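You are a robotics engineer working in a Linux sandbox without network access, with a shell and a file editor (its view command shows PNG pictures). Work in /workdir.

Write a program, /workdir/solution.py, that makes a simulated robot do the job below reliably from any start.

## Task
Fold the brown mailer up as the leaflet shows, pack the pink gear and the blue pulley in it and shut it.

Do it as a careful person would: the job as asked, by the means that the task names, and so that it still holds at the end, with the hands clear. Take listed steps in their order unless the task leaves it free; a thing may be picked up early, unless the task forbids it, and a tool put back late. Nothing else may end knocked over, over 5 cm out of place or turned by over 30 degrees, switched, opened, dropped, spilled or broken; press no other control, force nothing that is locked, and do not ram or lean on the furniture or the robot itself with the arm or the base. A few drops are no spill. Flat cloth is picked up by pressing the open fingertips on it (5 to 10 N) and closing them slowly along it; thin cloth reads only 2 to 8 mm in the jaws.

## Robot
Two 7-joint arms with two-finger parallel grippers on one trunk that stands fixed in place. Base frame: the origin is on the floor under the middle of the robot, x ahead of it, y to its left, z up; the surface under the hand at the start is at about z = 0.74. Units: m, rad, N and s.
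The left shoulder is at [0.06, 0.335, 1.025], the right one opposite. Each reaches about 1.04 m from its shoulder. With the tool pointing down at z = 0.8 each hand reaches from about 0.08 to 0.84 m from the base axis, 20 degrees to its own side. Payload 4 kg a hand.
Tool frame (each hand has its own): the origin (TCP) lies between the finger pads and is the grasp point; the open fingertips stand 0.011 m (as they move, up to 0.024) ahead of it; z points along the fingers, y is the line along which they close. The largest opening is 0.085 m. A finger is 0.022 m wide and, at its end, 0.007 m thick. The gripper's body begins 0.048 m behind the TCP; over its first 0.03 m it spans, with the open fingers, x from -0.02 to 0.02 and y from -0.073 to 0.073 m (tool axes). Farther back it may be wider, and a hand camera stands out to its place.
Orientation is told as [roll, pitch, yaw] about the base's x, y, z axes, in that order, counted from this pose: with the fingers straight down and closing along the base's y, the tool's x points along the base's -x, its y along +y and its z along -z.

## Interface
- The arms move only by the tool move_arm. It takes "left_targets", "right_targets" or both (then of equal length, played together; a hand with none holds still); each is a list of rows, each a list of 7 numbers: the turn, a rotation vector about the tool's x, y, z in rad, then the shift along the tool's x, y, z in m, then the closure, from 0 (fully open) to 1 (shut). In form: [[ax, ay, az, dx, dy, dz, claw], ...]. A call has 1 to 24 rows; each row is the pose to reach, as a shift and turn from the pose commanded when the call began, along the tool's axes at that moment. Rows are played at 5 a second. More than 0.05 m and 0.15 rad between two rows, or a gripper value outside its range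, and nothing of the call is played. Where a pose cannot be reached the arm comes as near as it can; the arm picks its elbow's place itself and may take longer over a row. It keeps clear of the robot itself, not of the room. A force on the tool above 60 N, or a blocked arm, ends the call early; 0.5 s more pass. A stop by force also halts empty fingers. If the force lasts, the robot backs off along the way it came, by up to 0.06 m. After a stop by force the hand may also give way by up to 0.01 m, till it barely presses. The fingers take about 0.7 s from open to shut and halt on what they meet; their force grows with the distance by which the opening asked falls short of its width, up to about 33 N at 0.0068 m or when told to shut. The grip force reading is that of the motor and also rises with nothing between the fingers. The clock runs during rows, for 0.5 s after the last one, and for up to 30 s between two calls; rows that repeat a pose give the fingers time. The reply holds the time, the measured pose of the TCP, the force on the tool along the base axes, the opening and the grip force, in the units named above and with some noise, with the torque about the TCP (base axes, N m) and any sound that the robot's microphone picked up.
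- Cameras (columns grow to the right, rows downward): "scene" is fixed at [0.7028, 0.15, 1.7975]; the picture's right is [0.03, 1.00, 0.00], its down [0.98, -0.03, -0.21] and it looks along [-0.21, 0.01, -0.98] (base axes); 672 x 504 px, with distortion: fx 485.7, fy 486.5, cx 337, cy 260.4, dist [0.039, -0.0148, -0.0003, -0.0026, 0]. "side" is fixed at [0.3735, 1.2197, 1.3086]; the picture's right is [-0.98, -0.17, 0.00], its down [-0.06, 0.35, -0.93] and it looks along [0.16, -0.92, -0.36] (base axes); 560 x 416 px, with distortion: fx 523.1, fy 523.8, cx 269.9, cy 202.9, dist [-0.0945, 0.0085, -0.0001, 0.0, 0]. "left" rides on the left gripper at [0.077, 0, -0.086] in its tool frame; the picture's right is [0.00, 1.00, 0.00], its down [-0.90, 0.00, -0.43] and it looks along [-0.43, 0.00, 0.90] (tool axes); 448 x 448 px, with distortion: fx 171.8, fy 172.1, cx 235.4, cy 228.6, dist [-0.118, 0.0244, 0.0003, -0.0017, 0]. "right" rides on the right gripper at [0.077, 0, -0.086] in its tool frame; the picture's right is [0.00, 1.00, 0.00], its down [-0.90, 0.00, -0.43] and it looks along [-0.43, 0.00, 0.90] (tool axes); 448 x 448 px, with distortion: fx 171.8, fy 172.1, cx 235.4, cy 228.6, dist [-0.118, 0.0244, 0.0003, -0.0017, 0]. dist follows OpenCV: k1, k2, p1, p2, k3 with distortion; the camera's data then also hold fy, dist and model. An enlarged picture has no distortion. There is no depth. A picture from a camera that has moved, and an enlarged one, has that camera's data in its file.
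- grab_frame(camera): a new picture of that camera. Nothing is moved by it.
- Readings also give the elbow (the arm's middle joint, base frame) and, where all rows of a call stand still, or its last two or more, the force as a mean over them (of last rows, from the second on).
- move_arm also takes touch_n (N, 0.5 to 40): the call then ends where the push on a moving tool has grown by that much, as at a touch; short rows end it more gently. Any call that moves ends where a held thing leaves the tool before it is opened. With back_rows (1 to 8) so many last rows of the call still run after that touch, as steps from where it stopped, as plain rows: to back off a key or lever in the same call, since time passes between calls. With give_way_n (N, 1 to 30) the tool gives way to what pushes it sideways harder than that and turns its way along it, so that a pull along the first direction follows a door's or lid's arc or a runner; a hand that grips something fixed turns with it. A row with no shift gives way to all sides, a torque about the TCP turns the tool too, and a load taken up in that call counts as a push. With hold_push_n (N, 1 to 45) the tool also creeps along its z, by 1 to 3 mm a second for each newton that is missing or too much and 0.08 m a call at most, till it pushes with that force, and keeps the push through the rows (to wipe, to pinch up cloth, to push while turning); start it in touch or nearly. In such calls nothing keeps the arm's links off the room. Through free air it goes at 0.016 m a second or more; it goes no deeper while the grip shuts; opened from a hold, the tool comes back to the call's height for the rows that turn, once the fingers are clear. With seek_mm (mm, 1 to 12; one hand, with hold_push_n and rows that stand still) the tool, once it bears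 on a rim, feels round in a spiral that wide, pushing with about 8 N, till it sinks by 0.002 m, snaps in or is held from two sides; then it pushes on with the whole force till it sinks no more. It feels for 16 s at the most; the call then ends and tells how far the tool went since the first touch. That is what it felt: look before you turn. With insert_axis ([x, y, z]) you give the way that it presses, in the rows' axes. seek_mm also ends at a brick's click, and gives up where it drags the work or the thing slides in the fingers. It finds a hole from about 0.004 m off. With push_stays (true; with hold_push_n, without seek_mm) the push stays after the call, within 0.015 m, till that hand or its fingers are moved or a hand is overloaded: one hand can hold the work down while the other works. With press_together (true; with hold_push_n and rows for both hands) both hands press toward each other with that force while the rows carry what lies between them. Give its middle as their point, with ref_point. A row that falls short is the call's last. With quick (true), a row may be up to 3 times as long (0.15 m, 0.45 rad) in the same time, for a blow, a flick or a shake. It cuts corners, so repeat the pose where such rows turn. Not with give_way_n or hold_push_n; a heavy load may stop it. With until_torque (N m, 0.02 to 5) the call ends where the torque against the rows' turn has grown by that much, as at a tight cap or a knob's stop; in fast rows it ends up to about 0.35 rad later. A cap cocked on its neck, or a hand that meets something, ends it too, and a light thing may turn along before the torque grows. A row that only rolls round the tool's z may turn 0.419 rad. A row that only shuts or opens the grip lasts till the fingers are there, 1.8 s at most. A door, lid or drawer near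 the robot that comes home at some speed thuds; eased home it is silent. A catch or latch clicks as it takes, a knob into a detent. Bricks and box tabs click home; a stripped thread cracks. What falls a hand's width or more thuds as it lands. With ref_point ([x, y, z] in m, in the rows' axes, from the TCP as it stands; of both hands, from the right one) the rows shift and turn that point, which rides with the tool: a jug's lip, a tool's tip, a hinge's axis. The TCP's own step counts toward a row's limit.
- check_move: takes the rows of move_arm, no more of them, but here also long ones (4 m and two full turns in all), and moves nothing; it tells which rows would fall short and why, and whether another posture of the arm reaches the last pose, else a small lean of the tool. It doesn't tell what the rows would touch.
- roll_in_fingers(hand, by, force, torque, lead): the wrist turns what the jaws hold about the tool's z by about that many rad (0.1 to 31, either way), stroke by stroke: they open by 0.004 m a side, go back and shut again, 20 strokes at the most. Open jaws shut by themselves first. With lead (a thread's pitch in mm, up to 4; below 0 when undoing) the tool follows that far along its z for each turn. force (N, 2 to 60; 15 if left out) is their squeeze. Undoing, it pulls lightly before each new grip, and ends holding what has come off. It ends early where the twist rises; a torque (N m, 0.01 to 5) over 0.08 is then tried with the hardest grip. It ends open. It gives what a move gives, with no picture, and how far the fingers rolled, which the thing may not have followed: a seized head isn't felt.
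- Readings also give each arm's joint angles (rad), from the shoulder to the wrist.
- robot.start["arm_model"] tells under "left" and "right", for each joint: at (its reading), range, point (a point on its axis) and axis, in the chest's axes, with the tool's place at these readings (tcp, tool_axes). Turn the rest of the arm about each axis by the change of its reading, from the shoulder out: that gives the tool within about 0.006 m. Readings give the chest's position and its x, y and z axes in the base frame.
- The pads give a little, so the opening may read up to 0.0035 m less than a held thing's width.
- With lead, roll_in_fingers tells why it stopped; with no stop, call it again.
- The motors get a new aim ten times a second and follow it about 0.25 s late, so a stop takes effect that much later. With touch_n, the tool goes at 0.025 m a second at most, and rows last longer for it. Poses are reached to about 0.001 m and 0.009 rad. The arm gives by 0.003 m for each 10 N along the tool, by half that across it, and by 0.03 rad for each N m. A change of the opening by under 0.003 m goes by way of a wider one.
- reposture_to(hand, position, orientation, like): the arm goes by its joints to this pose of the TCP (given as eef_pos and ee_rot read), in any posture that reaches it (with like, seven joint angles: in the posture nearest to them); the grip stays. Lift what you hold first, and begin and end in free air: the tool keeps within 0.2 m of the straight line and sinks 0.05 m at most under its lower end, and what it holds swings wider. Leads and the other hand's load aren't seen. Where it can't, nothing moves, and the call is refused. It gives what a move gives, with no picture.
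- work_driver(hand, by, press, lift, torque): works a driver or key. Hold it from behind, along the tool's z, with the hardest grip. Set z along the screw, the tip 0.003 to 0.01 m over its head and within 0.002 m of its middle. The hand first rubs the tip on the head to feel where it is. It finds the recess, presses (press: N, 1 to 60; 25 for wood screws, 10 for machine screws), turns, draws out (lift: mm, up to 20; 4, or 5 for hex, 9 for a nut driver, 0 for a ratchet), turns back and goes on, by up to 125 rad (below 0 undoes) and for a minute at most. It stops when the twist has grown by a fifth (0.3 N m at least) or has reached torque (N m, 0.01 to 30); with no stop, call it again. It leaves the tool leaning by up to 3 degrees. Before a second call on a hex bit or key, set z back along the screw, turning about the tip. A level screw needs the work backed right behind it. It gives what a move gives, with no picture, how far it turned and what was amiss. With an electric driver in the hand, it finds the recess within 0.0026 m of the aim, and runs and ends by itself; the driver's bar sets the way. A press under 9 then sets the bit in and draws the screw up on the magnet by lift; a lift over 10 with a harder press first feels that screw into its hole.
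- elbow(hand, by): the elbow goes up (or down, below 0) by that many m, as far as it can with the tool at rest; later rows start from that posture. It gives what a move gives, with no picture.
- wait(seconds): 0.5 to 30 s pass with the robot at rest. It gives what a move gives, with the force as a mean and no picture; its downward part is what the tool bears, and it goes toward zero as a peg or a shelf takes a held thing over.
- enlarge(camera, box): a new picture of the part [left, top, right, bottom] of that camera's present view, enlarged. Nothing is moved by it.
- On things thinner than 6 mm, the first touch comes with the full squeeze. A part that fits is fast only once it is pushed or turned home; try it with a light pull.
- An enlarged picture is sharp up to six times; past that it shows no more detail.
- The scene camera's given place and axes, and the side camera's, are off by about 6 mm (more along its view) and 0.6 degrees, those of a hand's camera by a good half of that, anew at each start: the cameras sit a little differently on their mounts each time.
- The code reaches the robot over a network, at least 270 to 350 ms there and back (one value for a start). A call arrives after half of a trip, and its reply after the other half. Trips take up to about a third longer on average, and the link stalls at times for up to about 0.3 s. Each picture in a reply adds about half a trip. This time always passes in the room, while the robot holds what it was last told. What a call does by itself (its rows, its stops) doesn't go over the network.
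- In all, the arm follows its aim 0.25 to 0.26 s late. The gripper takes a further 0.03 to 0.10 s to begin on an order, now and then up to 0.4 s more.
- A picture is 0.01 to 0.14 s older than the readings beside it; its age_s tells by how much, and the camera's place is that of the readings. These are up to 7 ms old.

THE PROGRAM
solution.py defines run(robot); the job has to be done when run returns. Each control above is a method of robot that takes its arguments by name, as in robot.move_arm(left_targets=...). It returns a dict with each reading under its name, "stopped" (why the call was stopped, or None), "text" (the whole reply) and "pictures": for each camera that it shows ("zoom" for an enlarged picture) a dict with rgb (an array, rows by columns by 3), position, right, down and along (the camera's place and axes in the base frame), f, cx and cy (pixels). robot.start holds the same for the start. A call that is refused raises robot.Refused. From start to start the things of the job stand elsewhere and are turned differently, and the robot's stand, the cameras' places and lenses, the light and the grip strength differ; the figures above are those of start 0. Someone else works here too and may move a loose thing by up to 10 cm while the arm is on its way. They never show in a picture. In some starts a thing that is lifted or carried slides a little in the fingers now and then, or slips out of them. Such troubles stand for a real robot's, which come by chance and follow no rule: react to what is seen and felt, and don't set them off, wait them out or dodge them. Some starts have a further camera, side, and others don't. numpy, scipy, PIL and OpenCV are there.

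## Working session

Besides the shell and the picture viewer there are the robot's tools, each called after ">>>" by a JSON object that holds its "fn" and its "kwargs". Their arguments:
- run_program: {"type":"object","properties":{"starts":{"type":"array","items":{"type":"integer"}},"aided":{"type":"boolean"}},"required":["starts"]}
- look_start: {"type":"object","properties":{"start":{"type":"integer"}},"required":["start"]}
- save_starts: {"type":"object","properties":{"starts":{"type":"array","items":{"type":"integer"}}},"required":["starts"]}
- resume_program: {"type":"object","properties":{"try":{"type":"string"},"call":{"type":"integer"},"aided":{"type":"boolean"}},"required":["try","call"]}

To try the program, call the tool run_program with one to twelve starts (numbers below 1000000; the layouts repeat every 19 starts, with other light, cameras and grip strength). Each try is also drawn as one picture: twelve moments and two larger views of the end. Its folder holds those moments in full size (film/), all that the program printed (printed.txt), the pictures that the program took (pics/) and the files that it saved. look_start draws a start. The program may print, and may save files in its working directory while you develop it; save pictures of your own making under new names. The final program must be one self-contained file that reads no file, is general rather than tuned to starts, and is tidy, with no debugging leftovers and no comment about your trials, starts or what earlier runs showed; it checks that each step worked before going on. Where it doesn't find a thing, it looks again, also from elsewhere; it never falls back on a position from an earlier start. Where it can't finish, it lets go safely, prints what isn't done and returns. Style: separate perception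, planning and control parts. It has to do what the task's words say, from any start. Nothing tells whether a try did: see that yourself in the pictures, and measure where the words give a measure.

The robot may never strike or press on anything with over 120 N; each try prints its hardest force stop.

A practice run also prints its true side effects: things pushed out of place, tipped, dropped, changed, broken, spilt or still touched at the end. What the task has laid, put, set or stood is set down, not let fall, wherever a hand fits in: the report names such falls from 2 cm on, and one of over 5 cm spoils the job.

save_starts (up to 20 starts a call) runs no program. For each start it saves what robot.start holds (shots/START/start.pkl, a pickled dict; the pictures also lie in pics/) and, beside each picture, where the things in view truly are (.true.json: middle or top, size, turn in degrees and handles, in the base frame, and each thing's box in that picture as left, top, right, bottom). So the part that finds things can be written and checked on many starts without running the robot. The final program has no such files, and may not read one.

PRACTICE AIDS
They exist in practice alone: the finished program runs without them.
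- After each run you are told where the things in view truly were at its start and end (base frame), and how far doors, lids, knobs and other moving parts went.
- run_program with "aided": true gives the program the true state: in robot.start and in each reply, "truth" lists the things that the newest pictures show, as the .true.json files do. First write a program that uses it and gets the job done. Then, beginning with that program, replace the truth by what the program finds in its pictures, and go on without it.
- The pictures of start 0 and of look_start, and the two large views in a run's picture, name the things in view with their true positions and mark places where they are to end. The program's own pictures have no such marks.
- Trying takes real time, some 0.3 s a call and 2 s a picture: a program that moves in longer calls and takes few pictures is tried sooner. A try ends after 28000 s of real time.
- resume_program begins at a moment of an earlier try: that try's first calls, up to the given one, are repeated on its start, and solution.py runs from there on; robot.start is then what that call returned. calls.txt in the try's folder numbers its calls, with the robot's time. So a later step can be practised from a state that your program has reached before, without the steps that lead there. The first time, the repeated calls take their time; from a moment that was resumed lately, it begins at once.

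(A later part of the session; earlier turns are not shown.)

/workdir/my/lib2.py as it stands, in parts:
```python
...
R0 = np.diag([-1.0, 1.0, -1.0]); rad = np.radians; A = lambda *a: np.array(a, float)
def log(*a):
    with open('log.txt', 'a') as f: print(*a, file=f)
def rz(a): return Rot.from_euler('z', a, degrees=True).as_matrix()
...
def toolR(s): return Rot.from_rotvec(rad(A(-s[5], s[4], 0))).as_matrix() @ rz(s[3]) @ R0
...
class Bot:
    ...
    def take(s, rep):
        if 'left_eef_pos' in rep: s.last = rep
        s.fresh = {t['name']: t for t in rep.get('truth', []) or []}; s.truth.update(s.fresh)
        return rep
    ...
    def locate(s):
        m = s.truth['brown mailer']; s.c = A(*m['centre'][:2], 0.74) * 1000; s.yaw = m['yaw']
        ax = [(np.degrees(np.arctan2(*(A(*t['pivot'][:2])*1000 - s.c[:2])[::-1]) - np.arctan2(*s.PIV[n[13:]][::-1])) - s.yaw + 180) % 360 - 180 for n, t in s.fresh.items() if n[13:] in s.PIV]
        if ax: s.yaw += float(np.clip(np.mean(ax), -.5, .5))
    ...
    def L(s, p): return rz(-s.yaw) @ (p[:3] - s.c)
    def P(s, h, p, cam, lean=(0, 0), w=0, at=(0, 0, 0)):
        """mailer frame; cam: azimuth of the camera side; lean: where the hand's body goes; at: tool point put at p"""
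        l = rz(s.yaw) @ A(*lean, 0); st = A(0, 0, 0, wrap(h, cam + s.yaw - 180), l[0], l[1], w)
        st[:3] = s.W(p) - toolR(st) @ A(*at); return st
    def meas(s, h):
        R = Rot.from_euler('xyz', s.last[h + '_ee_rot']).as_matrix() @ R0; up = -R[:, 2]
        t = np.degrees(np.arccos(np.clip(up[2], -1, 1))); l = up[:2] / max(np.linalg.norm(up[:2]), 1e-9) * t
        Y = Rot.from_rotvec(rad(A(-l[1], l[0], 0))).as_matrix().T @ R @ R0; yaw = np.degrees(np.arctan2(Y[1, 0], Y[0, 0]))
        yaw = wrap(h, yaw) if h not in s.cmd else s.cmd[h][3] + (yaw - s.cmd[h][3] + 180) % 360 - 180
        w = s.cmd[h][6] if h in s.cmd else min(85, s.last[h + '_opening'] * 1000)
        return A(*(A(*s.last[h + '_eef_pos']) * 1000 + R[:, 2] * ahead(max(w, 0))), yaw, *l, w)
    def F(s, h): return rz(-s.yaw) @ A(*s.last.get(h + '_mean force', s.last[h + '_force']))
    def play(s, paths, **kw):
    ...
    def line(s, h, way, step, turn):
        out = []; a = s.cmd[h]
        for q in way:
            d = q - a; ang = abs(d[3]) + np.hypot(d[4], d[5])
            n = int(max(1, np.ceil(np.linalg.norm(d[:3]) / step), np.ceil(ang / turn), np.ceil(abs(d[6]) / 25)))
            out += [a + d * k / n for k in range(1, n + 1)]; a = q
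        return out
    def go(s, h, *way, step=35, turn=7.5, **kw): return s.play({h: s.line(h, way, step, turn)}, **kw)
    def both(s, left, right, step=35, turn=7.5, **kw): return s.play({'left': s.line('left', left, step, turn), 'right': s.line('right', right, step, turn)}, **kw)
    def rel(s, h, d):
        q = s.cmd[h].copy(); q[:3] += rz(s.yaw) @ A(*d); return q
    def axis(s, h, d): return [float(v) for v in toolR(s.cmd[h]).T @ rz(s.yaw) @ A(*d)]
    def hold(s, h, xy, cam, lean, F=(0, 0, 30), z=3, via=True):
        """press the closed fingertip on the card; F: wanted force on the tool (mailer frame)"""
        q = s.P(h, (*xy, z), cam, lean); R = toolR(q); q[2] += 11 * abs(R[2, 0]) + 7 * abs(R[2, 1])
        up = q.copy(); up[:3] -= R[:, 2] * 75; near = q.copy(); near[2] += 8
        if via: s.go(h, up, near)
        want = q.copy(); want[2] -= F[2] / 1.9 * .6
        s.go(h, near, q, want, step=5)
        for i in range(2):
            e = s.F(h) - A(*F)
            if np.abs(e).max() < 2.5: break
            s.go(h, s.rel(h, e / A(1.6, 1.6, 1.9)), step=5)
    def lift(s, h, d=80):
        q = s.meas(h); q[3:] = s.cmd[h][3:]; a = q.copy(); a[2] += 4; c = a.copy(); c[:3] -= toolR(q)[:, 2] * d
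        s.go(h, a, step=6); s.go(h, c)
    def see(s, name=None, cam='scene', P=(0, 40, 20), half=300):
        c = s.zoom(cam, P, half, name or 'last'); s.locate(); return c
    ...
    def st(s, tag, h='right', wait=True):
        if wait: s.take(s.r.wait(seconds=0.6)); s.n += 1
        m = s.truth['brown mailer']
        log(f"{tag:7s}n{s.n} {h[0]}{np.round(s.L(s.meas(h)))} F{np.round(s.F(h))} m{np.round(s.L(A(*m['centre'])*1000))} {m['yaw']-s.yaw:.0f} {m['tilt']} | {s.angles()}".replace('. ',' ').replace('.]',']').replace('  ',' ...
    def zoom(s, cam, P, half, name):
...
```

>>> {"fn": "resume_program", "kwargs": {"try": "021_start2", "call": 50, "aided": true}}

```text
start 2: the program ran to its end; ended at 199 s after 26 calls; force stops 0; side effects: mailer is still touched; picture: runs/022_start2/film.png
truly, at the start (base frame, m): brown mailer middle [0.406, 0.007, 0.741], turned -94.0 degrees; pink gear middle [0.58, 0.185, 0.748], turned -122.0 degrees; brown mailer inside top [0.41, 0.006, 0.743], turned -94.0 degrees; blue pulley middle [0.69, -0.21, 0.748], turned 51.0 degrees; brown mailer right inner wall middle [0.393, -0.179, 0.741], turned to -0.0 degrees (shut 90.0, open 0.0); brown mailer right wall top middle [0.395, -0.146, 0.741], turned to -0.0 degrees (shut 90.0, open 0.0); brown mailer right back ear middle [0.479, -0.106, 0.741], turned to 0.0 degrees (shut 90.0, open 0.0); brown mailer right outer wall middle [0.398, -0.112, 0.741], turned to -0.0 degrees (shut 90.0, open 0.0); brown mailer right lid wing middle [0.561, -0.104, 0.741], turned to 0.0 degrees (shut 90.0, open 0.0); refill coil middle [0.53, -0.455, 0.761], turned -90.0 degrees; brown mailer left inner wall middle [0.419, 0.192, 0.741], turned to -0.0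 degrees (shut 90.0, open 0.0); brown mailer left wall top middle [0.417, 0.159, 0.741], turned to -0.0 degrees (shut 90.0, open 0.0); brown mailer left back ear middle [0.494, 0.108, 0.741], turned to 0.0 degrees (shut 90.0, open 0.0); humidity meter middle [0.38, -0.44, 0.748], turned -90.0 degrees; heat sink middle [0.48, 0.335, 0.746], turned -93.0 degrees; brown mailer left outer wall middle [0.414, 0.125, 0.741], turned to -0.0 degrees (shut 90.0, open 0.0)
truly, at the end (base frame, m): brown mailer middle [0.461, 0.004, 0.741], turned -90.0 degrees; pink gear middle [0.58, 0.185, 0.748], turned -122.0 degrees; brown mailer inside top [0.465, 0.004, 0.743], turned -90.0 degrees; blue pulley middle [0.69, -0.21, 0.748], turned 51.0 degrees; brown mailer front wall middle [0.404, 0.003, 0.771], turned to 79.5 degrees (shut 90.0, open 0.0); brown mailer back wall middle [0.543, 0.004, 0.741], turned to 0.0 degrees (shut 90.0, open 0.0); brown mailer right outer wall middle [0.461, -0.115, 0.741], turned to 0.0 degrees (shut 90.0, open 0.0); brown mailer right front ear middle [0.404, -0.104, 0.77], turned to -0.4 degrees (shut 90.0, open 0.0); brown mailer left outer wall middle [0.46, 0.123, 0.741], turned to 0.0 degrees (shut 90.0, open 0.0); brown mailer left front ear middle [0.404, 0.111, 0.77], turned to -0.4 degrees (shut 90.0, open 0.0); brown mailer tuck flap middle [0.7, 0.004, 0.742], turned to 0.0 degrees (shut 90.0, open 0.0); brown mailer right back ear middle [0.542, -0.104, 0.742], turned to 0.1 degrees (shut 90.0, open 0.0); brown mailer left back ear middle [0.541, 0.111, 0.742], turned to 0.0 degrees (shut 90.0, open 0.0); brown mailer right wall top middle [0.461, -0.149, 0.742], turned to 0.0 degrees (shut 90.0, open 0.0); brown mailer lid middle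 [0.623, 0.004, 0.742], turned to -0.0 degrees (shut 90.0, open 0.0); brown mailer left wall top middle [0.46, 0.157, 0.742], turned to 0.0 degrees (shut 90.0, open 0.0)
truly, parts that move: brown mailer right inner wall turns from 90 (shut) to 0 (open) degrees: -0 at the start, -0 to -0 on the way, 0 at the end; brown mailer right wall top turns from 90 (shut) to 0 (open) degrees: -0 at the start, -0 to -0 on the way, 0 at the end; brown mailer right back ear turns from 90 (shut) to 0 (open) degrees: 0 at the start, 0 to 0.1 on the way, 0.1 at the end; brown mailer right outer wall turns from 90 (shut) to 0 (open) degrees: -0 at the start, -0 to 0.1 on the way, 0 at the end; brown mailer right lid wing turns from 90 (shut) to 0 (open) degrees: 0 at the start, 0 to 0 on the way, 0 at the end; brown mailer left inner wall turns from 90 (shut) to 0 (open) degrees: -0 at the start, -0 to -0 on the way, 0 at the end; brown mailer left wall top turns from 90 (shut) to 0 (open) degrees: -0 at the start, -0 to -0 on the way, 0 at the end; brown mailer left back ear turns from 90 (shut) to 0 (open) degrees: 0 at the start, 0 to 0 on the way, 0 at the end
```

```bash
cd /workdir && tail -6 runs/021_start2/calls.txt; cat $(ls -d runs/* | tail -1)/log.txt
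```

```text
48 151.3 s wait
49 151.6 s grab_frame
50 152.1 s enlarge
51 155.8 s move_arm
52 157.2 s wait
53 188.0 s wait
  stopped: in row 3 (right hand): the arm was blocked (hand on the other arm)
  FAR ['left'] [array([ -4.7, -12. ,  26.5,  -1.4,  -4.3,   1.9,   0. ])]
hold n12 l[10 11 6] F[-3 -3 24] m[1 1 1] -0 0 | fw=80
  note: right hand out of reach, approached as far as the arm can: row 4 (row 4: joint 4 at its end (1 is at the shoulder); short by 0.005 m and 0.0 rad)
  FAR ['right'] [array([-15.7, -25. ,  61.3,  -1. ,  -1.2,   0. ,   0. ])]
  note: right hand out of reach, approached as far as the arm can: row 10 (row 10: joint 4 at its end (1 is at the shoulder); short by 0.004 m and 0.0 rad)
  FAR ['right'] [array([-10.4, -15.9,  40. ,  -1. ,  -1.8,   0. ,   0. ])]
  note: right hand out of reach, approached as far as the arm can: row 1 (row 1: joint 4 at its end (1 is at the shoulder); short by 0.036 m and 0.0 rad)
  FAR ['right'] [array([ -2.1, -14.7,  34.9,  -1. ,  -2. ,  -0.2,   0. ])]
edge n19 r[24 260 34] F[0 0 -0] m[1 1 1] -0 0 | fw=80
196.98315226043405
a8  n20 r[9 257 27] F[1 0 0] m[1 1 1] -0 0 | fw=80
a20 n21 r[9 245 66] F[-1 0 1] m[1 1 1] -0 0 | fw=80
a38 n22 r[9 213 119] F[-0 0 -0] m[1 1 1] -0 0 | fw=80
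held n23 r[9 213 119] F[-0 -0 -0] m[1 1 1] -0 0 | fw=80
  note: right hand out of reach, approached as far as the arm can: row 5 (row 5: joint 4 at its end (1 is at the shoulder); short by 0.019 m and 0.0 rad)
  FAR ['right'] [array([-30.8,  -1.4,  65.9,  -1. ,  -2.5,  -0.3,   0. ])]
free n25 r[11 256 106] F[0 0 -0] m[1 1 1] -0 0 | fw=80
```

```bash
cd /workdir && python3 - <<'EOF'
import pickle,numpy as np
np.set_printoptions(precision=3,suppress=True)
s=pickle.load(open('shots/2/start.pkl','rb'))
m=s['arm_model']['right']
print(type(m), m.keys() if isinstance(m,dict) else '')
for k,v in m.items():
    if isinstance(v,list) and isinstance(v[0],dict):
        for j in v: print(j)
    else: print(k,v)
for i in (0,2,5,7,10,14):
    s=pickle.load(open(f'shots/{i}/start.pkl','rb')); print(i,s['chest position'],s['right_eef_pos'],s['left_eef_pos'], list(s['pictures']))
print([k for k in s])
EOF
```

```text
<class 'dict'> dict_keys(['at', 'range', 'point', 'axis', 'slides', 'tcp', 'tool_axes'])
at [-0.44611, 0.47351, -0.93881, 1.57952, 0.39305, 1.28997, 2.59077]
range [[-3.05433, 3.05433], [-2.19911, 2.19911], [-3.05433, 3.05433], [0.03491, 2.53073], [-3.05433, 3.05433], [-2.04204, 2.04204], [-3.05433, 3.05433]]
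point [[0.06, -0.33, -0.1284], [0.0577, -0.3348, 0.0], [0.1415, -0.382, 0.1872], [0.2255, -0.418, 0.3768], [0.3937, -0.3079, 0.3214], [0.4803, -0.2545, 0.292], [0.4803, -0.2543, 0.1246]]
axis [[0.0, 0.0, 1.0], [0.4315, 0.9021, 0.0], [-0.4114, 0.1968, -0.89], [-0.3929, 0.8427, 0.368], [-0.8188, -0.5028, 0.2771], [-0.5233, 0.8522, 0.0], [-0.0001, 0.0, 1.0]]
slides [False, False, False, False, False, False, False]
tcp [0.4803, -0.2543, -0.0175]
tool_axes [[-1.0, 0.0001, -0.0001], [0.0001, 1.0, 0.0], [0.0001, 0.0, -1.0]]
0 [0.0, -0.0001, 1.0249] [0.5059, -0.1974, 1.0471] [0.4275, 0.1696, 1.0716] ['scene', 'right', 'left', 'side']
2 [-0.0001, 0.0001, 1.0248] [0.4803, -0.2543, 1.0074] [0.5025, 0.2067, 1.0557] ['scene', 'right', 'left', 'side']
5 [-0.0001, -0.0001, 1.0249] [0.5358, -0.3605, 0.997] [0.4332, 0.154, 1.0615] ['scene', 'right', 'left', 'side']
7 [-0.0, 0.0001, 1.0247] [0.4401, -0.1328, 1.0773] [0.505, 0.2013, 1.0473] ['scene', 'right', 'left', 'side']
10 [0.0001, -0.0, 1.0248] [0.4872, -0.2414, 1.0338] [0.3133, 0.5703, 1.0471] ['scene', 'right', 'left', 'side']
14 [0.0001, 0.0, 1.0249] [0.5315, -0.2801, 0.9868] [0.4969, 0.2198, 1.0118] ['scene', 'right', 'left', 'side']
['stopped', 'text', 'time_s', 'left_eef_pos', 'left_ee_rot', 'left_force', 'left_torque', 'left_opening', 'left_gripper_force', 'left_joint angles', 'left_elbow', 'right_eef_pos', 'right_ee_rot', 'right_force', 'right_torque', 'right_opening', 'right_gripper_force', 'right_joint angles', 'right_elbow', 'chest position', 'chest axes', 'pictures', 'arm_model']
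```

View /workdir/runs/022_start2/film.png

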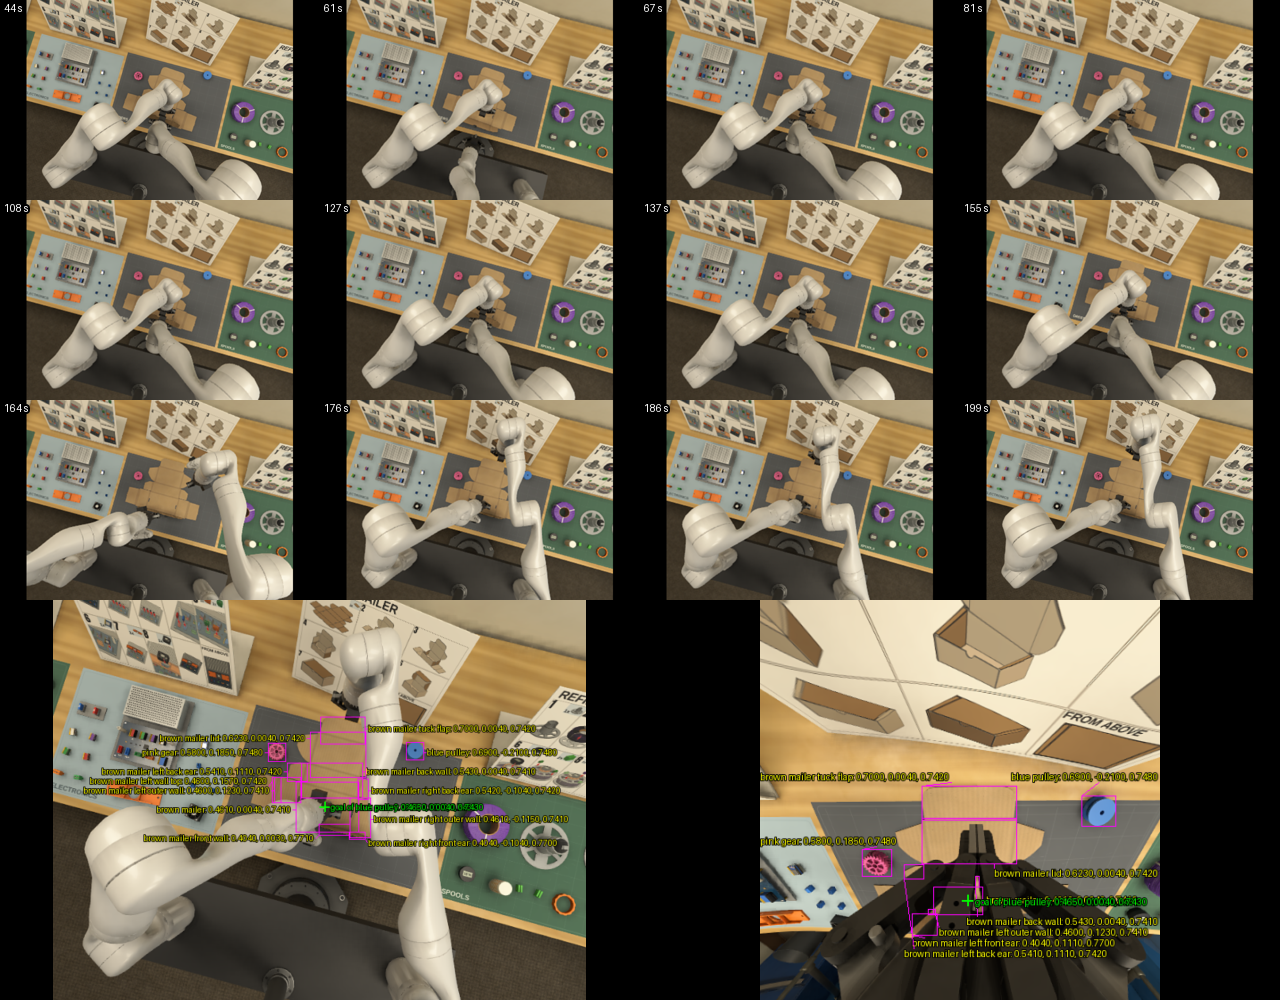

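```bash
cd /workdir && cat >> my/lib2.py <<'EOF'
def edge_in(b, h, u, n):
    """push along u until the force is n"""
    for i in range(4):
        e = n + b.F(h) @ u
        if abs(e) < 1.0: break
        b.go(h, b.rel(h, u * e / 1.5), step=2)
def clear(b):
    for h in ('right', 'left'):
        if b.cmd[h][2] < 740 + 100: b.lift(h, 100)
def park(b, h, z=220):
    s = 1 if h == 'right' else -1
    return b.P(h, (230 * s, -20, z), 270, (15 * s, 0))
def rx(a): return Rot.from_euler('x', a, degrees=True).as_matrix()
def ry(a): return Rot.from_euler('y', a, degrees=True).as_matrix()
EOF
cat > my/e9.py <<'EOF'
def back(b):
    b.both([b.P('left', (-60, 0, 150), 270, (-15, 0))], [b.P('right', (150, -120, 120), 270, (15, 0)), b.P('right', (170, 170, 120), 270)])
    b.see('g0')
    b.hold('left', (25, 30), 270, (-25, -10), F=(2, 0, 33)); b.st('hold', 'left', False)
    h = 'right'
    T = lambda x, a, tilt=0, d=0, dz=0, r=121.5: b.P(h, (x, 51.5 + r * np.cos(rad(a)), r * np.sin(rad(a)) + dz), 270, (tilt, 0), at=(0, 7, -d))
    b.go(h, T(128, 0, dz=40), T(127, 0, dz=6)); b.go(h, T(127, 0), T(121, 0, dz=-.3), T(118.5, 0, dz=-.3), step=3); edge_in(b, h, A(-1,0,0), 5.5); b.st('edge', h, False)
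    x0 = b.L(b.cmd[h])[0] - 7; log(x0)
    for a0, a1 in ((0, 12), (12, 36)):
        b.play({h: [T(x0 - 1.5 * min(1, a / 20) ** 2, a) for a in np.linspace(a0, a1, 7)[1:]]}); b.st(f'a{a1}', h, False)
    b.st('held', h)
    b.go(h, T(135, 36), T(138, 5), step=20); b.st('free', h)
    b.zoom('scene', (0, 100, 30), 250, 'g1')
def run(robot):
    b = Bot(robot); b.locate(); b.lift('left'); back(b)
EOF
cat my/lib2.py my/e9.py > solution.py
```

```text
(no output)
```

>>> {"fn": "resume_program", "kwargs": {"try": "021_start2", "call": 52, "aided": true}}

```text
start 2: the program ran to its end; ended at 195 s after 22 calls; force stops 0; side effects: mailer is still touched; picture: runs/023_start2/film.png
truly, at the start (base frame, m): brown mailer middle [0.406, 0.007, 0.741], turned -94.0 degrees; pink gear middle [0.58, 0.185, 0.748], turned -122.0 degrees; brown mailer inside top [0.41, 0.006, 0.743], turned -94.0 degrees; blue pulley middle [0.69, -0.21, 0.748], turned 51.0 degrees; brown mailer right inner wall middle [0.393, -0.179, 0.741], turned to -0.0 degrees (shut 90.0, open 0.0); brown mailer right wall top middle [0.395, -0.146, 0.741], turned to -0.0 degrees (shut 90.0, open 0.0); brown mailer right back ear middle [0.479, -0.106, 0.741], turned to 0.0 degrees (shut 90.0, open 0.0); brown mailer right outer wall middle [0.398, -0.112, 0.741], turned to -0.0 degrees (shut 90.0, open 0.0); brown mailer right lid wing middle [0.561, -0.104, 0.741], turned to 0.0 degrees (shut 90.0, open 0.0); refill coil middle [0.53, -0.455, 0.761], turned -90.0 degrees; brown mailer left inner wall middle [0.419, 0.192, 0.741], turned to -0.0 degrees (shut 90.0, open 0.0); brown mailer left wall top middle [0.417, 0.159, 0.741], turned to -0.0 degrees (shut 90.0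, open 0.0); brown mailer left back ear middle [0.494, 0.108, 0.741], turned to 0.0 degrees (shut 90.0, open 0.0); humidity meter middle [0.38, -0.44, 0.748], turned -90.0 degrees; heat sink middle [0.48, 0.335, 0.746], turned -93.0 degrees; brown mailer left outer wall middle [0.414, 0.125, 0.741], turned to -0.0 degrees (shut 90.0, open 0.0)
truly, at the end (base frame, m): brown mailer middle [0.407, 0.004, 0.741], turned -94.0 degrees; pink gear middle [0.58, 0.185, 0.748], turned -122.0 degrees; brown mailer inside top [0.411, 0.004, 0.743], turned -94.0 degrees; blue pulley middle [0.69, -0.21, 0.748], turned 51.0 degrees; brown mailer right lid wing middle [0.563, -0.106, 0.742], turned to -0.0 degrees (shut 90.0, open 0.0); brown mailer back wall middle [0.489, -0.001, 0.741], turned to 0.0 degrees (shut 90.0, open 0.0); brown mailer front wall middle [0.35, 0.008, 0.771], turned to 79.3 degrees (shut 90.0, open 0.0); brown mailer right back ear middle [0.48, -0.108, 0.742], turned to 0.1 degrees (shut 90.0, open 0.0); brown mailer right outer wall middle [0.399, -0.115, 0.742], turned to 0.1 degrees (shut 90.0, open 0.0); brown mailer right front ear middle [0.343, -0.099, 0.77], turned to -0.3 degrees (shut 90.0, open 0.0); brown mailer left outer wall middle [0.415, 0.123, 0.742], turned to 0.0 degrees (shut 90.0, open 0.0); brown mailer left back ear middle [0.495, 0.106, 0.742], turned to 0.0 degrees (shut 90.0, open 0.0); brown mailer left front ear middle [0.358, 0.115, 0.77], turned to -0.3 degrees (shut 90.0, open 0.0); brown mailer lid middle [0.569, -0.007, 0.742], turned to -0.1 degrees (shut 90.0, open 0.0); brown mailer right wall top middle [0.397, -0.148, 0.742], turned to -0.0 degrees (shut 90.0, open 0.0); brown mailer tuck flap middle [0.646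, -0.012, 0.742], turned to 0.0 degrees (shut 90.0, open 0.0)
truly, parts that move: brown mailer right inner wall turns from 90 (shut) to 0 (open) degrees: -0 at the start, -0 to -0 on the way, -0 at the end; brown mailer right wall top turns from 90 (shut) to 0 (open) degrees: -0 at the start, -0 to -0 on the way, -0 at the end; brown mailer right back ear turns from 90 (shut) to 0 (open) degrees: 0 at the start, 0 to 0.1 on the way, 0.1 at the end; brown mailer right outer wall turns from 90 (shut) to 0 (open) degrees: -0 at the start, -0 to 0.1 on the way, 0.1 at the end; brown mailer right lid wing turns from 90 (shut) to 0 (open) degrees: 0 at the start, 0 to 0 on the way, -0 at the end; brown mailer left inner wall turns from 90 (shut) to 0 (open) degrees: -0 at the start, -0 to -0 on the way, -0 at the end; brown mailer left wall top turns from 90 (shut) to 0 (open) degrees: -0 at the start, -0 to -0 on the way, -0 at the end; brown mailer left back ear turns from 90 (shut) to 0 (open) degrees: 0 at the start, 0 to 0 on the way, 0 at the end
```

```bash
cd /workdir && cat $(ls -d runs/* | tail -1)/log.txt
```

```text
hold n10 l[20 21 5] F[-2 -2 38] m[4 1 1] -0 0 | fw=79
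edge n16 r[119 175 3] F[3 0 5] m[4 1 1] -0 0 | fw=79
111.2267207657231
a12 n17 r[117 170 24] F[0 -0 -0] m[4 1 1] -0 0 | fw=79
a36 n18 r[116 149 71] F[1 -1 -0] m[4 1 1] -0 0 | fw=79
held n19 r[116 149 71] F[-0 -0 0] m[4 1 1] -0 0 | fw=79
free n21 r[144 173 10] F[0 0 -0] m[4 1 1] -0 0 | fw=79
```

```bash
cd /workdir && cat > my/e10.py <<'EOF'
def run(robot):
    b = Bot(robot); b.yaw = -90; b.c = A(0,0,740); out = []
    def rec():
        b.take(robot.wait(seconds=0.8))
        for h in ('left', 'right'):
            r = b.last; out.append(dict(h=h, cmd=b.cmd[h].copy(), meas=b.meas(h), F=A(*r[h+'_mean force']), T=A(*r[h+'_torque']), q=A(*r[h+'_joint angles']), pos=A(*r[h+'_eef_pos']), rot=A(*r[h+'_ee_rot'])))
    for (X, Y, lx, ly, dc) in ((190, 400, 0, 0, 0), (170, 400, 30, 0, 0), (170, 400, 15, -20, 0), (170, 520, 20, 15, 0), (170, 600, 0, -10, 0), (180, 480, 40, 0, 0), (170, 480, 0, 0, 90)):
        def pose(h, z, dx=0, dy=0):
            s = 1 if h == 'right' else -1
            q = b.P(h, (s * (X + dx), Y + dy, z), 270 - s * dc, (s * lx, ly)); R = toolR(q); q[2] += 11 * abs(R[2, 0]) + 7 * abs(R[2, 1]); return q
        go = lambda *a, **k: b.both([pose('left', *a)], [pose('right', *a)], **k)
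        go(70); go(6); rec(); go(-5, step=4); rec(); go(-11, step=4); rec()
        for d in ((3, 0), (0, 3), (-3, 0), (0, -3)): go(-11, *d, step=3); rec()
        go(6, step=6); go(70)
    pickle.dump((out, robot.start['arm_model']), open('cal.pkl', 'wb'))
EOF
cat my/lib2.py my/e10.py > solution.py
```

```text
(no output)
```

>>> {"fn": "run_program", "kwargs": {"starts": [17]}}

```text
start 17: the program ran to its end; ended at 180 s after 119 calls; force stops 0; side effects: none; picture: runs/024_start17/film.png
truly, at the start (base frame, m): brown mailer middle [0.498, -0.115, 0.741], turned -2.0 degrees; pink gear middle [0.377, 0.264, 0.748], turned -77.0 degrees; brown mailer inside top [0.498, -0.111, 0.743], turned -2.0 degrees; blue pulley middle [0.317, -0.362, 0.748], turned -170.0 degrees; refill coil middle [0.48, -0.455, 0.761], turned -90.0 degrees; leaflet middle [0.729, -0.64, 0.873], turned -90.0 degrees; humidity meter middle [0.33, -0.44, 0.748], turned -90.0 degrees; spool hub middle [0.47, -0.64, 0.775], turned -90.0 degrees; desiccant pod middle [0.32, -0.53, 0.768], turned -90.0 degrees; brown mailer right front ear middle [0.603, -0.199, 0.741], turned to -0.0 degrees (shut 90.0, open 0.0); brown mailer front wall middle [0.495, -0.197, 0.741], turned to 0.0 degrees (shut 90.0, open 0.0); brown mailer left lid wing middle [0.404, 0.051, 0.741], turned to 0.0 degrees (shut 90.0, open 0.0); brown mailer lid middle [0.504, 0.047, 0.741], turned to -0.0 degrees (shut 90.0, open 0.0); brown mailer tuck flap middle [0.506, 0.124, 0.741], turned to -0.0 degrees (shut 90.0, open 0.0); brown mailer back wall middle [0.501, -0.033, 0.741], turned to -0.0 degrees (shut 90.0, open 0.0); brown mailer left back ear middle [0.394, -0.031, 0.741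], turned to 0.0 degrees (shut 90.0, open 0.0)
truly, at the end (base frame, m): brown mailer middle [0.498, -0.112, 0.742], turned -3.0 degrees; pink gear middle [0.377, 0.264, 0.748], turned -77.0 degrees; brown mailer inside top [0.499, -0.108, 0.743], turned -3.0 degrees; blue pulley middle [0.317, -0.362, 0.748], turned -170.0 degrees; brown mailer front wall middle [0.494, -0.194, 0.742], turned to 0.0 degrees (shut 90.0, open 0.0); brown mailer tuck flap middle [0.51, 0.126, 0.741], turned to -0.0 degrees (shut 90.0, open 0.0); brown mailer left front ear middle [0.387, -0.188, 0.742], turned to 0.1 degrees (shut 90.0, open 0.0); brown mailer left outer wall middle [0.38, -0.107, 0.742], turned to 0.0 degrees (shut 90.0, open 0.0); brown mailer right front ear middle [0.602, -0.198, 0.742], turned to 0.3 degrees (shut 90.0, open 0.0); brown mailer lid middle [0.507, 0.05, 0.741], turned to 0.0 degrees (shut 90.0, open 0.0); brown mailer left lid wing middle [0.407, 0.055, 0.742], turned to 0.0 degrees (shut 90.0, open 0.0); brown mailer back wall middle [0.502, -0.03, 0.742], turned to -0.0 degrees (shut 90.0, open 0.0); brown mailer right outer wall middle [0.617, -0.118, 0.742], turned to 0.0 degrees (shut 90.0, open 0.0); brown mailer left wall top middle [0.346, -0.105, 0.742], turned to -0.0 degrees (shut 90.0, open 0.0); brown mailer left back ear middle [0.395, -0.027, 0.742], turned to 0.0 degrees (shut 90.0, open 0.0); heat sink middle [0.43, 0.335, 0.746], turned -93.0 degrees
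truly, parts that move: brown mailer right front ear turns from 90 (shut) to 0 (open) degrees: -0 at the start, -0 to 0.3 on the way, 0.3 at the end; brown mailer front wall turns from 90 (shut) to 0 (open) degrees: 0 at the start, 0 to 0.1 on the way, 0 at the end; brown mailer left lid wing turns from 90 (shut) to 0 (open) degrees: 0 at the start, 0 to 0 on the way, 0 at the end; brown mailer lid turns from 90 (shut) to 0 (open) degrees: -0 at the start, -0 to -0 on the way, 0 at the end; brown mailer tuck flap turns from 90 (shut) to 0 (open) degrees: -0 at the start, -0 to -0 on the way, -0 at the end; brown mailer back wall turns from 90 (shut) to 0 (open) degrees: -0 at the start, -0.1 to -0 on the way, -0 at the end; brown mailer left back ear turns from 90 (shut) to 0 (open) degrees: 0 at the start, 0 to 0 on the way, 0 at the end; brown mailer left front ear turns from 90 (shut) to 0 (open) degrees: -0 at the start, -0.2 to 0.1 on the way, 0.1 at the end
```

```bash
cd /workdir && cat $(ls -d runs/* | tail -1)/log.txt | cut -c1-150 | head; cat > my/fitc.py <<'EOF'
import sys,glob; exec(open('/workdir/my/lib2.py').read())
from scipy.optimize import least_squares, nnls
out,AM=pickle.load(open(sorted(glob.glob('/workdir/runs/*/cal.pkl'))[-1],'rb'))
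def fk(h,q):
    m=AM[h]; R=np.eye(3); t=np.zeros(3); P=[];Ax=[]
    for a0,p,ax,qi in zip(m['at'],m['point'],m['axis'],q):
        p=A(*p);ax=A(*ax);ax/=np.linalg.norm(ax); P.append(R@p+t); Ax.append(R@ax)
        Q=Rot.from_rotvec(ax*(qi-a0)).as_matrix(); t=R@(p-Q@p)+t; R=R@Q
    off=A(0,0,1.0249)
    return (R@A(*m['tcp'])+t+off)*1000, R@A(*m['tool_axes']).T, (np.array(P)+off)*1000, np.array(Ax)
for o in out[:14]+out[14:28:2]:
    p,R,P,Ax=fk(o['h'],o['q']); Rm=Rot.from_euler('xyz',o['rot']).as_matrix()@R0
    print(o['h'][0],'d',(o['meas']-o['cmd'])[:6],'F',o['F'],'T',o['T']*10,'flange',o['pos']*1000-p,np.degrees(Rot.from_matrix(Rm@R.T).as_rotvec()))
EOF
python3 my/fitc.py
```

```text
  note: right hand out of reach, approached as far as the arm can: row 2 (row 2: joint 4, 5 at its end (1 is at the shoulder); short by 0.004 m and 0.
l d [ 0.1 -0.4 -0.7 -0.1 -0.  -0. ] F [-0.1 -0.1  0.1] T [ 0.   0.  -0.4] flange [-0.   0.7 -0.3] [0.1 0.1 0.1]
r d [-0.  -1.   0.7 -0.1  0.1 -0. ] F [ 0.  -0.1 -0. ] T [-0.1  0.   0.2] flange [-0.6 -0.1  0.1] [ 0.1  0.1 -0.1]
l d [ 0.9  0.2  5.2 -0.1 -0.2  0. ] F [0.3 0.6 9. ] T [-0.1  0.9  0.2] flange [-0.2  0.4  0.1] [ 0.  -0.1  0. ]
r d [ 0.1 -1.   7.8 -0.2 -0.1 -0.1] F [-1.9 -1.7 17.5] T [-0.5  0.3  0.4] flange [0.2 0.5 0.6] [ 0.1 -0.1  0.1]
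l d [ 0.9  0.1 11.2 -0.1 -0.2  0. ] F [-2.5  1.9 25.4] T [ 0.8  2.3 -0.1] flange [-0.3  0.4  0.6] [ 0.1 -0.2 -0. ]
r d [ 0.1 -1.  13.6 -0.2 -0.  -0.1] F [-6.2 -4.1 33.9] T [-1.1  1.3  0.3] flange [-0.2  0.3  0.6] [ 0.  -0.   0.1]
l d [ 0.9 -2.8 11.2 -0.1 -0.2  0.3] F [-4.  -3.2 25.1] T [-0.3  2.4  0.8] flange [-1.1  0.4  0.5] [ 0.1 -0.  -0. ]
r d [ 0.2  2.1 13.6 -0.2 -0.  -0.5] F [-6.4  1.  33.2] T [ 0.   1.4 -0.4] flange [0.  0.9 0.5] [ 0.1 -0.1  0. ]
l d [-2.2  0.1 11.2 -0.1 -0.  -0.1] F [-7.   2.4 27.1] T [0.9 1.9 0. ] flange [-0.4 -0.2  0.8] [ 0.  -0.2  0. ]
r d [-2.8 -0.9 13.6 -0.2  0.3 -0.2] F [-10.1  -3.2  35. ] T [-0.6  1.7  0. ] flange [-0.5 -0.7  0.3] [ 0.  -0.1  0. ]
l d [ 0.8  3.1 11.2 -0.1 -0.1 -0.3] F [-3.1  6.6 26.5] T [ 1.5  1.9 -0.4] flange [-0.7  0.5  0.2] [-0.  -0.1  0.2]
r d [ 0.3 -3.8 13.5 -0.3  0.   0.1] F [-6.5 -7.5 34.3] T [-1.6  2.   0.8] flange [-0.5  0.2  0.1] [-0.  -0.1  0.1]
l d [ 3.9  0.1 11.2 -0.1 -0.4  0. ] F [ 2.1  3.  24.1] T [ 0.7  2.1 -0.3] flange [-0.4 -0.1  0.6] [-0.  -0.1 -0.1]
r d [ 3.3 -0.8 13.6 -0.3 -0.4 -0.2] F [-1.9 -2.6 32.4] T [-0.7  1.2 -0.6] flange [-0.6  0.4  0.4] [ 0.  -0.1  0.1]
l d [-2.  -1.  -0.1  0.2 -0.1  0.1] F [0.1 0.1 0.1] T [ 0.   0.  -0.1] flange [ 0.   0.  -0.4] [0.  0.1 0.1]
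l d [-1.2 -0.1  3.5  0.1 -0.1  0.2] F [-2.2  1.2 10.2] T [-0.5  0.5 -0.1] flange [-0.8  0.1 -0.1] [ 0.1 -0.  -0.1]
l d [-1.2 -0.1  9.4 -0.  -0.1  0.5] F [-4.5  3.1 27.7] T [-1.2  1.1 -0.1] flange [-0.5  0.2  0.3] [ 0.  -0.   0.1]
l d [-1.1 -3.1  9.3 -0.1 -0.2  0.9] F [-3.  -3.7 24.3] T [-2.3  1.   0.5] flange [-1.  -0.1 -0.1] [-0.1 -0.1 -0. ]
l d [-4.1 -0.1  9.3 -0.1  0.2  0.4] F [-8.1  4.1 29.2] T [-1.2  1.4  0.3] flange [-1.2  0.1  0.3] [-0. -0.  0.]
l d [-1.   2.8  9.3 -0.1 -0.2  0.1] F [-4.1  8.2 28.1] T [-0.4  1.4 -0.9] flange [-0.5  0.   0.4] [ 0.1 -0.1  0.1]
l d [ 1.9 -0.1  9.4 -0.1 -0.3  0.5] F [-1.4  2.3 27.3] T [-1.7  1.2  0. ] flange [-1.1 -0.1  0.2] [ 0.1 -0.  -0.1]
```

```bash
cd /workdir && python3 - <<'EOF'
src=open('my/fitc.py').read().split('for o in out[:14]')[0]; exec(src)
np.set_printoptions(precision=2)
rows=[];ys=[]
for h in ('left','right'):
    O=[o for o in out if o['h']==h]
    for g in range(0,len(O),7):
        G=O[g:g+7]; 
        if max(abs(o['F'][2]) for o in G)<10: continue
        p,R,P,Ax=fk(h,G[2]['q']); tip=G[2]['meas'][:3]; J=np.cross(Ax,tip-P).T/1000
        D=np.array([(o['meas']-o['cmd'])[:3] for o in G]); F=np.array([o['F'] for o in G]); T=np.array([o['T'] for o in G])
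        Jp=np.cross(Ax,p-P).T/1000
        tau=F@Jp+T@Ax.T
        D=D-D.mean(0); tau=tau-tau.mean(0)
        for d,t in zip(D,tau): rows.append(J*t[None,:]*1000); ys.append(d)
        Cf=np.linalg.lstsq(F-F.mean(0),D,rcond=None)[0].T
        print(h,g//7,'q',G[2]['q'],'d0',(G[0]['meas']-G[0]['cmd'])[:3],'Cz',Cf[:,2],'Cxx,yy',Cf[0,0].round(2),Cf[1,1].round(2))
M=np.vstack(rows);y=np.concatenate(ys); c,res=nnls(M,y); print('k',1/np.maximum(c,1e-9),'rms',res/np.sqrt(len(y)))
EOF
```

```text
left 0 q [ 0.26  0.65 -0.17  2.11  0.27  0.4   2.5 ] d0 [ 0.1  -0.4  -0.72] Cz [ 0.12 -0.05  0.47] Cxx,yy 0.68 0.6
left 1 q [-0.59  0.94 -0.81  2.2   0.46  0.22  2.72] d0 [-1.95 -0.99 -0.12] Cz [ 0.15 -0.01  0.37] Cxx,yy 0.9 0.51
left 2 q [ 0.03  0.7  -0.39  2.53 -0.2  -0.48  3.06] d0 [-0.06 -1.94 -0.3 ] Cz [0.15 0.04 0.47] Cxx,yy 0.96 0.57
left 3 q [-0.28  1.05 -0.68  1.47  0.23  0.97  2.82] d0 [-2.47 -0.25  1.35] Cz [ 0.27 -0.06  0.49] Cxx,yy 0.84 0.68
left 4 q [ 0.1   0.86 -0.36  1.61  0.59  0.61  2.34] d0 [ 2.18 -0.35  1.33] Cz [ 0.11 -0.1   0.58] Cxx,yy 0.7 1.16
left 5 q [-0.8   1.26 -1.07  1.91  0.62  0.52  2.75] d0 [ 0.09  1.06 -0.37] Cz [ 0.07 -0.13  0.48] Cxx,yy 0.79 0.68
left 6 q [ 0.18  0.76 -0.28  1.84  0.34  0.59  0.91] d0 [-0.45  0.9  -0.12] Cz [ 0.24 -0.14  0.53] Cxx,yy 0.98 0.79
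right 0 q [ 0.89  0.72  0.72  2.14 -0.88  0.6  -2.67] d0 [-0.05 -1.    0.68] Cz [0.16 0.06 0.41] Cxx,yy 0.76 0.7
right 1 q [ 0.22  0.75  0.35  2.23 -1.36  0.79 -1.82] d0 [-0.13 -2.01  0.28] Cz [0.06 0.09 0.43] Cxx,yy 0.77 0.5
right 2 q [ 0.18  0.66 -0.18  2.54 -3.06  0.47 -0.38] d0 [ 0.2   0.42 -0.39] Cz [0.25 0.09 0.47] Cxx,yy 1.4 0.55
right 3 q [-0.35  1.14 -0.88  1.44 -2.7  -1.04 -0.48] d0 [3.54 0.47 0.27] Cz [0.2  0.13 0.52] Cxx,yy 0.92 0.77
right 4 q [-0.03  0.93 -0.6   1.59 -2.29 -0.72 -0.98] d0 [ 4.98  3.69 -0.87] Cz [0.14 0.05 0.68] Cxx,yy 0.65 0.99
right 5 q [-0.78  1.24 -1.06  1.9  -2.57 -0.53 -0.35] d0 [2.19 1.64 0.93] Cz [0.17 0.1  0.49] Cxx,yy 0.8 0.76
right 6 q [ 0.12  0.78 -0.37  1.81 -2.69 -0.64 -2.33] d0 [4.63 0.95 0.08] Cz [0.14 0.17 0.55] Cxx,yy 0.81 0.82
k [ 945.18  458.19  749.05 2148.86  188.93  242.52    0.25] rms 1.3076153025929087
```

```bash
cd /workdir && python3 - <<'EOF'
s=open('my/lib2.py').read()
a=s.index('    def hold(s'); e=s.index('    def lift(s')
s=s[:a]+'''    def give(s, h, q, F):
        """pose to command so that the tool stands at q under the force F (on the tool, mailer frame)"""
        u = q[:3] - A(60, 335 if h == 'left' else -335, 0); u[2] = 0; u /= np.linalg.norm(u); z = A(0, 0, 1)
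        C = np.diag([.72, .72, .52]) + .17 * (np.outer(u, z) + np.outer(z, u))
        q = q.copy(); q[:3] -= C @ rz(s.yaw) @ A(*F); return q
    def hold(s, h, xy, cam, lean, F=(0, 0, 30), z=3, via=True):
        """press the closed fingertip on the card; F: wanted force on the tool (mailer frame)"""
        q = s.P(h, (*xy, z), cam, lean); R = toolR(q); q[2] += 11 * abs(R[2, 0]) + 7 * abs(R[2, 1])
        up = q.copy(); up[:3] -= R[:, 2] * 75; near = q.copy(); near[:3] -= R[:, 2] * 20
        if via: s.go(h, up, near)
        s.go(h, q, step=4); m0 = s.meas(h)
        s.go(h, s.give(h, q, F), step=4); log('  hold', np.round(s.L(m0)), np.round(s.L(s.meas(h))), np.round(s.F(h)), np.round(A(*s.last[h + '_joint angles']), 1))
        e = s.F(h) - A(*F)
        if np.abs(e).max() > 3.5: s.go(h, s.give(h, s.cmd[h], -e * .8), step=4)
'''+s[e:]
open('my/lib2.py','w').write(s)
s=open('my/e9.py').read()
s=s.replace("(-25, -10), F=(2, 0, 33)); b.st('hold', 'left', False)","(-25, 0), F=(-2, 0, 33)); b.st('hold', 'left', False); b.locate()")
open('my/e9.py','w').write(s)
EOF
cat my/lib2.py my/e9.py > solution.py
```

```text
(no output)
```

>>> {"fn": "resume_program", "kwargs": {"try": "021_start2", "call": 52, "aided": true}}

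```text
start 2: the program ran to its end; ended at 194 s after 22 calls; force stops 1, the hardest at 66 N; side effects: mailer is still touched; picture: runs/025_start2/film.png
truly, at the start (base frame, m): brown mailer middle [0.406, 0.007, 0.741], turned -94.0 degrees; pink gear middle [0.58, 0.185, 0.748], turned -122.0 degrees; brown mailer inside top [0.41, 0.006, 0.743], turned -94.0 degrees; blue pulley middle [0.69, -0.21, 0.748], turned 51.0 degrees; brown mailer right inner wall middle [0.393, -0.179, 0.741], turned to -0.0 degrees (shut 90.0, open 0.0); brown mailer right wall top middle [0.395, -0.146, 0.741], turned to -0.0 degrees (shut 90.0, open 0.0); brown mailer right back ear middle [0.479, -0.106, 0.741], turned to 0.0 degrees (shut 90.0, open 0.0); brown mailer right outer wall middle [0.398, -0.112, 0.741], turned to -0.0 degrees (shut 90.0, open 0.0); brown mailer right lid wing middle [0.561, -0.104, 0.741], turned to 0.0 degrees (shut 90.0, open 0.0); refill coil middle [0.53, -0.455, 0.761], turned -90.0 degrees; brown mailer left inner wall middle [0.419, 0.192, 0.741], turned to -0.0 degrees (shut 90.0, open 0.0); brown mailer left wall top middle [0.417, 0.159, 0.741], turned to -0.0 degrees (shut 90.0, open 0.0); brown mailer left back ear middle [0.494, 0.108, 0.741], turned to 0.0 degrees (shut 90.0, open 0.0); humidity meter middle [0.38, -0.44, 0.748], turned -90.0 degrees; heat sink middle [0.48, 0.335, 0.746], turned -93.0 degrees; brown mailer left outer wall middle [0.414, 0.125, 0.741], turned to -0.0 degrees (shut 90.0, open 0.0)
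truly, at the end (base frame, m): brown mailer middle [0.407, 0.002, 0.741], turned -94.0 degrees; pink gear middle [0.58, 0.185, 0.748], turned -122.0 degrees; brown mailer inside top [0.411, 0.002, 0.743], turned -94.0 degrees; blue pulley middle [0.69, -0.21, 0.748], turned 51.0 degrees; brown mailer right lid wing middle [0.563, -0.108, 0.742], turned to -0.0 degrees (shut 90.0, open 0.0); brown mailer back wall middle [0.489, -0.004, 0.741], turned to 0.0 degrees (shut 90.0, open 0.0); brown mailer front wall middle [0.35, 0.006, 0.771], turned to 79.3 degrees (shut 90.0, open 0.0); brown mailer right back ear middle [0.48, -0.111, 0.742], turned to 0.1 degrees (shut 90.0, open 0.0); brown mailer right outer wall middle [0.399, -0.117, 0.742], turned to 0.2 degrees (shut 90.0, open 0.0); brown mailer left outer wall middle [0.415, 0.121, 0.742], turned to 0.0 degrees (shut 90.0, open 0.0); brown mailer left back ear middle [0.495, 0.104, 0.742], turned to 0.1 degrees (shut 90.0, open 0.0); brown mailer right front ear middle [0.343, -0.101, 0.77], turned to -0.3 degrees (shut 90.0, open 0.0); brown mailer left front ear middle [0.358, 0.113, 0.77], turned to -0.3 degrees (shut 90.0, open 0.0); brown mailer lid middle [0.569, -0.009, 0.742], turned to -0.0 degrees (shut 90.0, open 0.0); brown mailer right wall top middle [0.397, -0.15, 0.742], turned to -0.0 degrees (shut 90.0, open 0.0); brown mailer left wall top middle [0.418, 0.155, 0.742], turned to -0.0 degrees (shut 90.0, open 0.0)
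truly, parts that move: brown mailer right inner wall turns from 90 (shut) to 0 (open) degrees: -0 at the start, -0 to -0 on the way, -0 at the end; brown mailer right wall top turns from 90 (shut) to 0 (open) degrees: -0 at the start, -0 to -0 on the way, -0 at the end; brown mailer right back ear turns from 90 (shut) to 0 (open) degrees: 0 at the start, 0 to 0.1 on the way, 0.1 at the end; brown mailer right outer wall turns from 90 (shut) to 0 (open) degrees: -0 at the start, -0 to 0.2 on the way, 0.2 at the end; brown mailer right lid wing turns from 90 (shut) to 0 (open) degrees: 0 at the start, -0.1 to 0 on the way, -0 at the end; brown mailer left inner wall turns from 90 (shut) to 0 (open) degrees: -0 at the start, -0 to -0 on the way, -0 at the end; brown mailer left wall top turns from 90 (shut) to 0 (open) degrees: -0 at the start, -0 to -0 on the way, -0 at the end; brown mailer left back ear turns from 90 (shut) to 0 (open) degrees: 0 at the start, 0 to 0.1 on the way, 0.1 at the end
```

```bash
cd /workdir && cat $(ls -d runs/* | tail -1)/log.txt
```

```text
  stopped: in row 5 (left hand): the force on the tool passed its limit at 66 N (the readings are from after the stop)
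  hold [18. 24.  3.] [18. 25.  5.] [-2. -0.  4.] [-0.   1.  -0.8  1.9  0.7  0.3  2.2]
hold n10 l[18 25 3] F[-3 -0 26] m[6 1 1] -0 0 | fw=79
edge n16 r[119 175 3] F[4 1 7] m[0 0 1] -0 0 | fw=79
111.80124518676283
a12 n17 r[117 170 25] F[-1 -0 1] m[0 0 1] -0 0 | fw=79
a36 n18 r[117 149 71] F[1 -0 -0] m[0 0 1] -0 0 | fw=79
held n19 r[117 149 71] F[0 0 0] m[0 0 1] -0 0 | fw=79
free n21 r[143 172 10] F[0 -0 -0] m[0 0 1] -0 0 | fw=79
```

```bash
cd /workdir && cat >> my/lib2.py <<'EOF'
def resync(b, hands=('left', 'right')):
    """after a resume with a pressing hand: rise, and take the measured pose as the commanded one"""
    for h in hands:
        q = b.cmd[h].copy(); q[2] += 24; q2 = q.copy(); q2[2] += 6
        b.play({h: b.line(h, [q], 8, 5) + [q + (q2 - q) * k / 5 for k in range(1, 6)]}); b.cmd[h] = b.meas(h)
EOF
sed -i "s/b.locate(); b.lift('left'); back(b)/b.locate(); resync(b, ['left']); b.lift('left'); back(b)/" my/e9.py; cat my/lib2.py my/e9.py > solution.py
```

```text
(no output)
```

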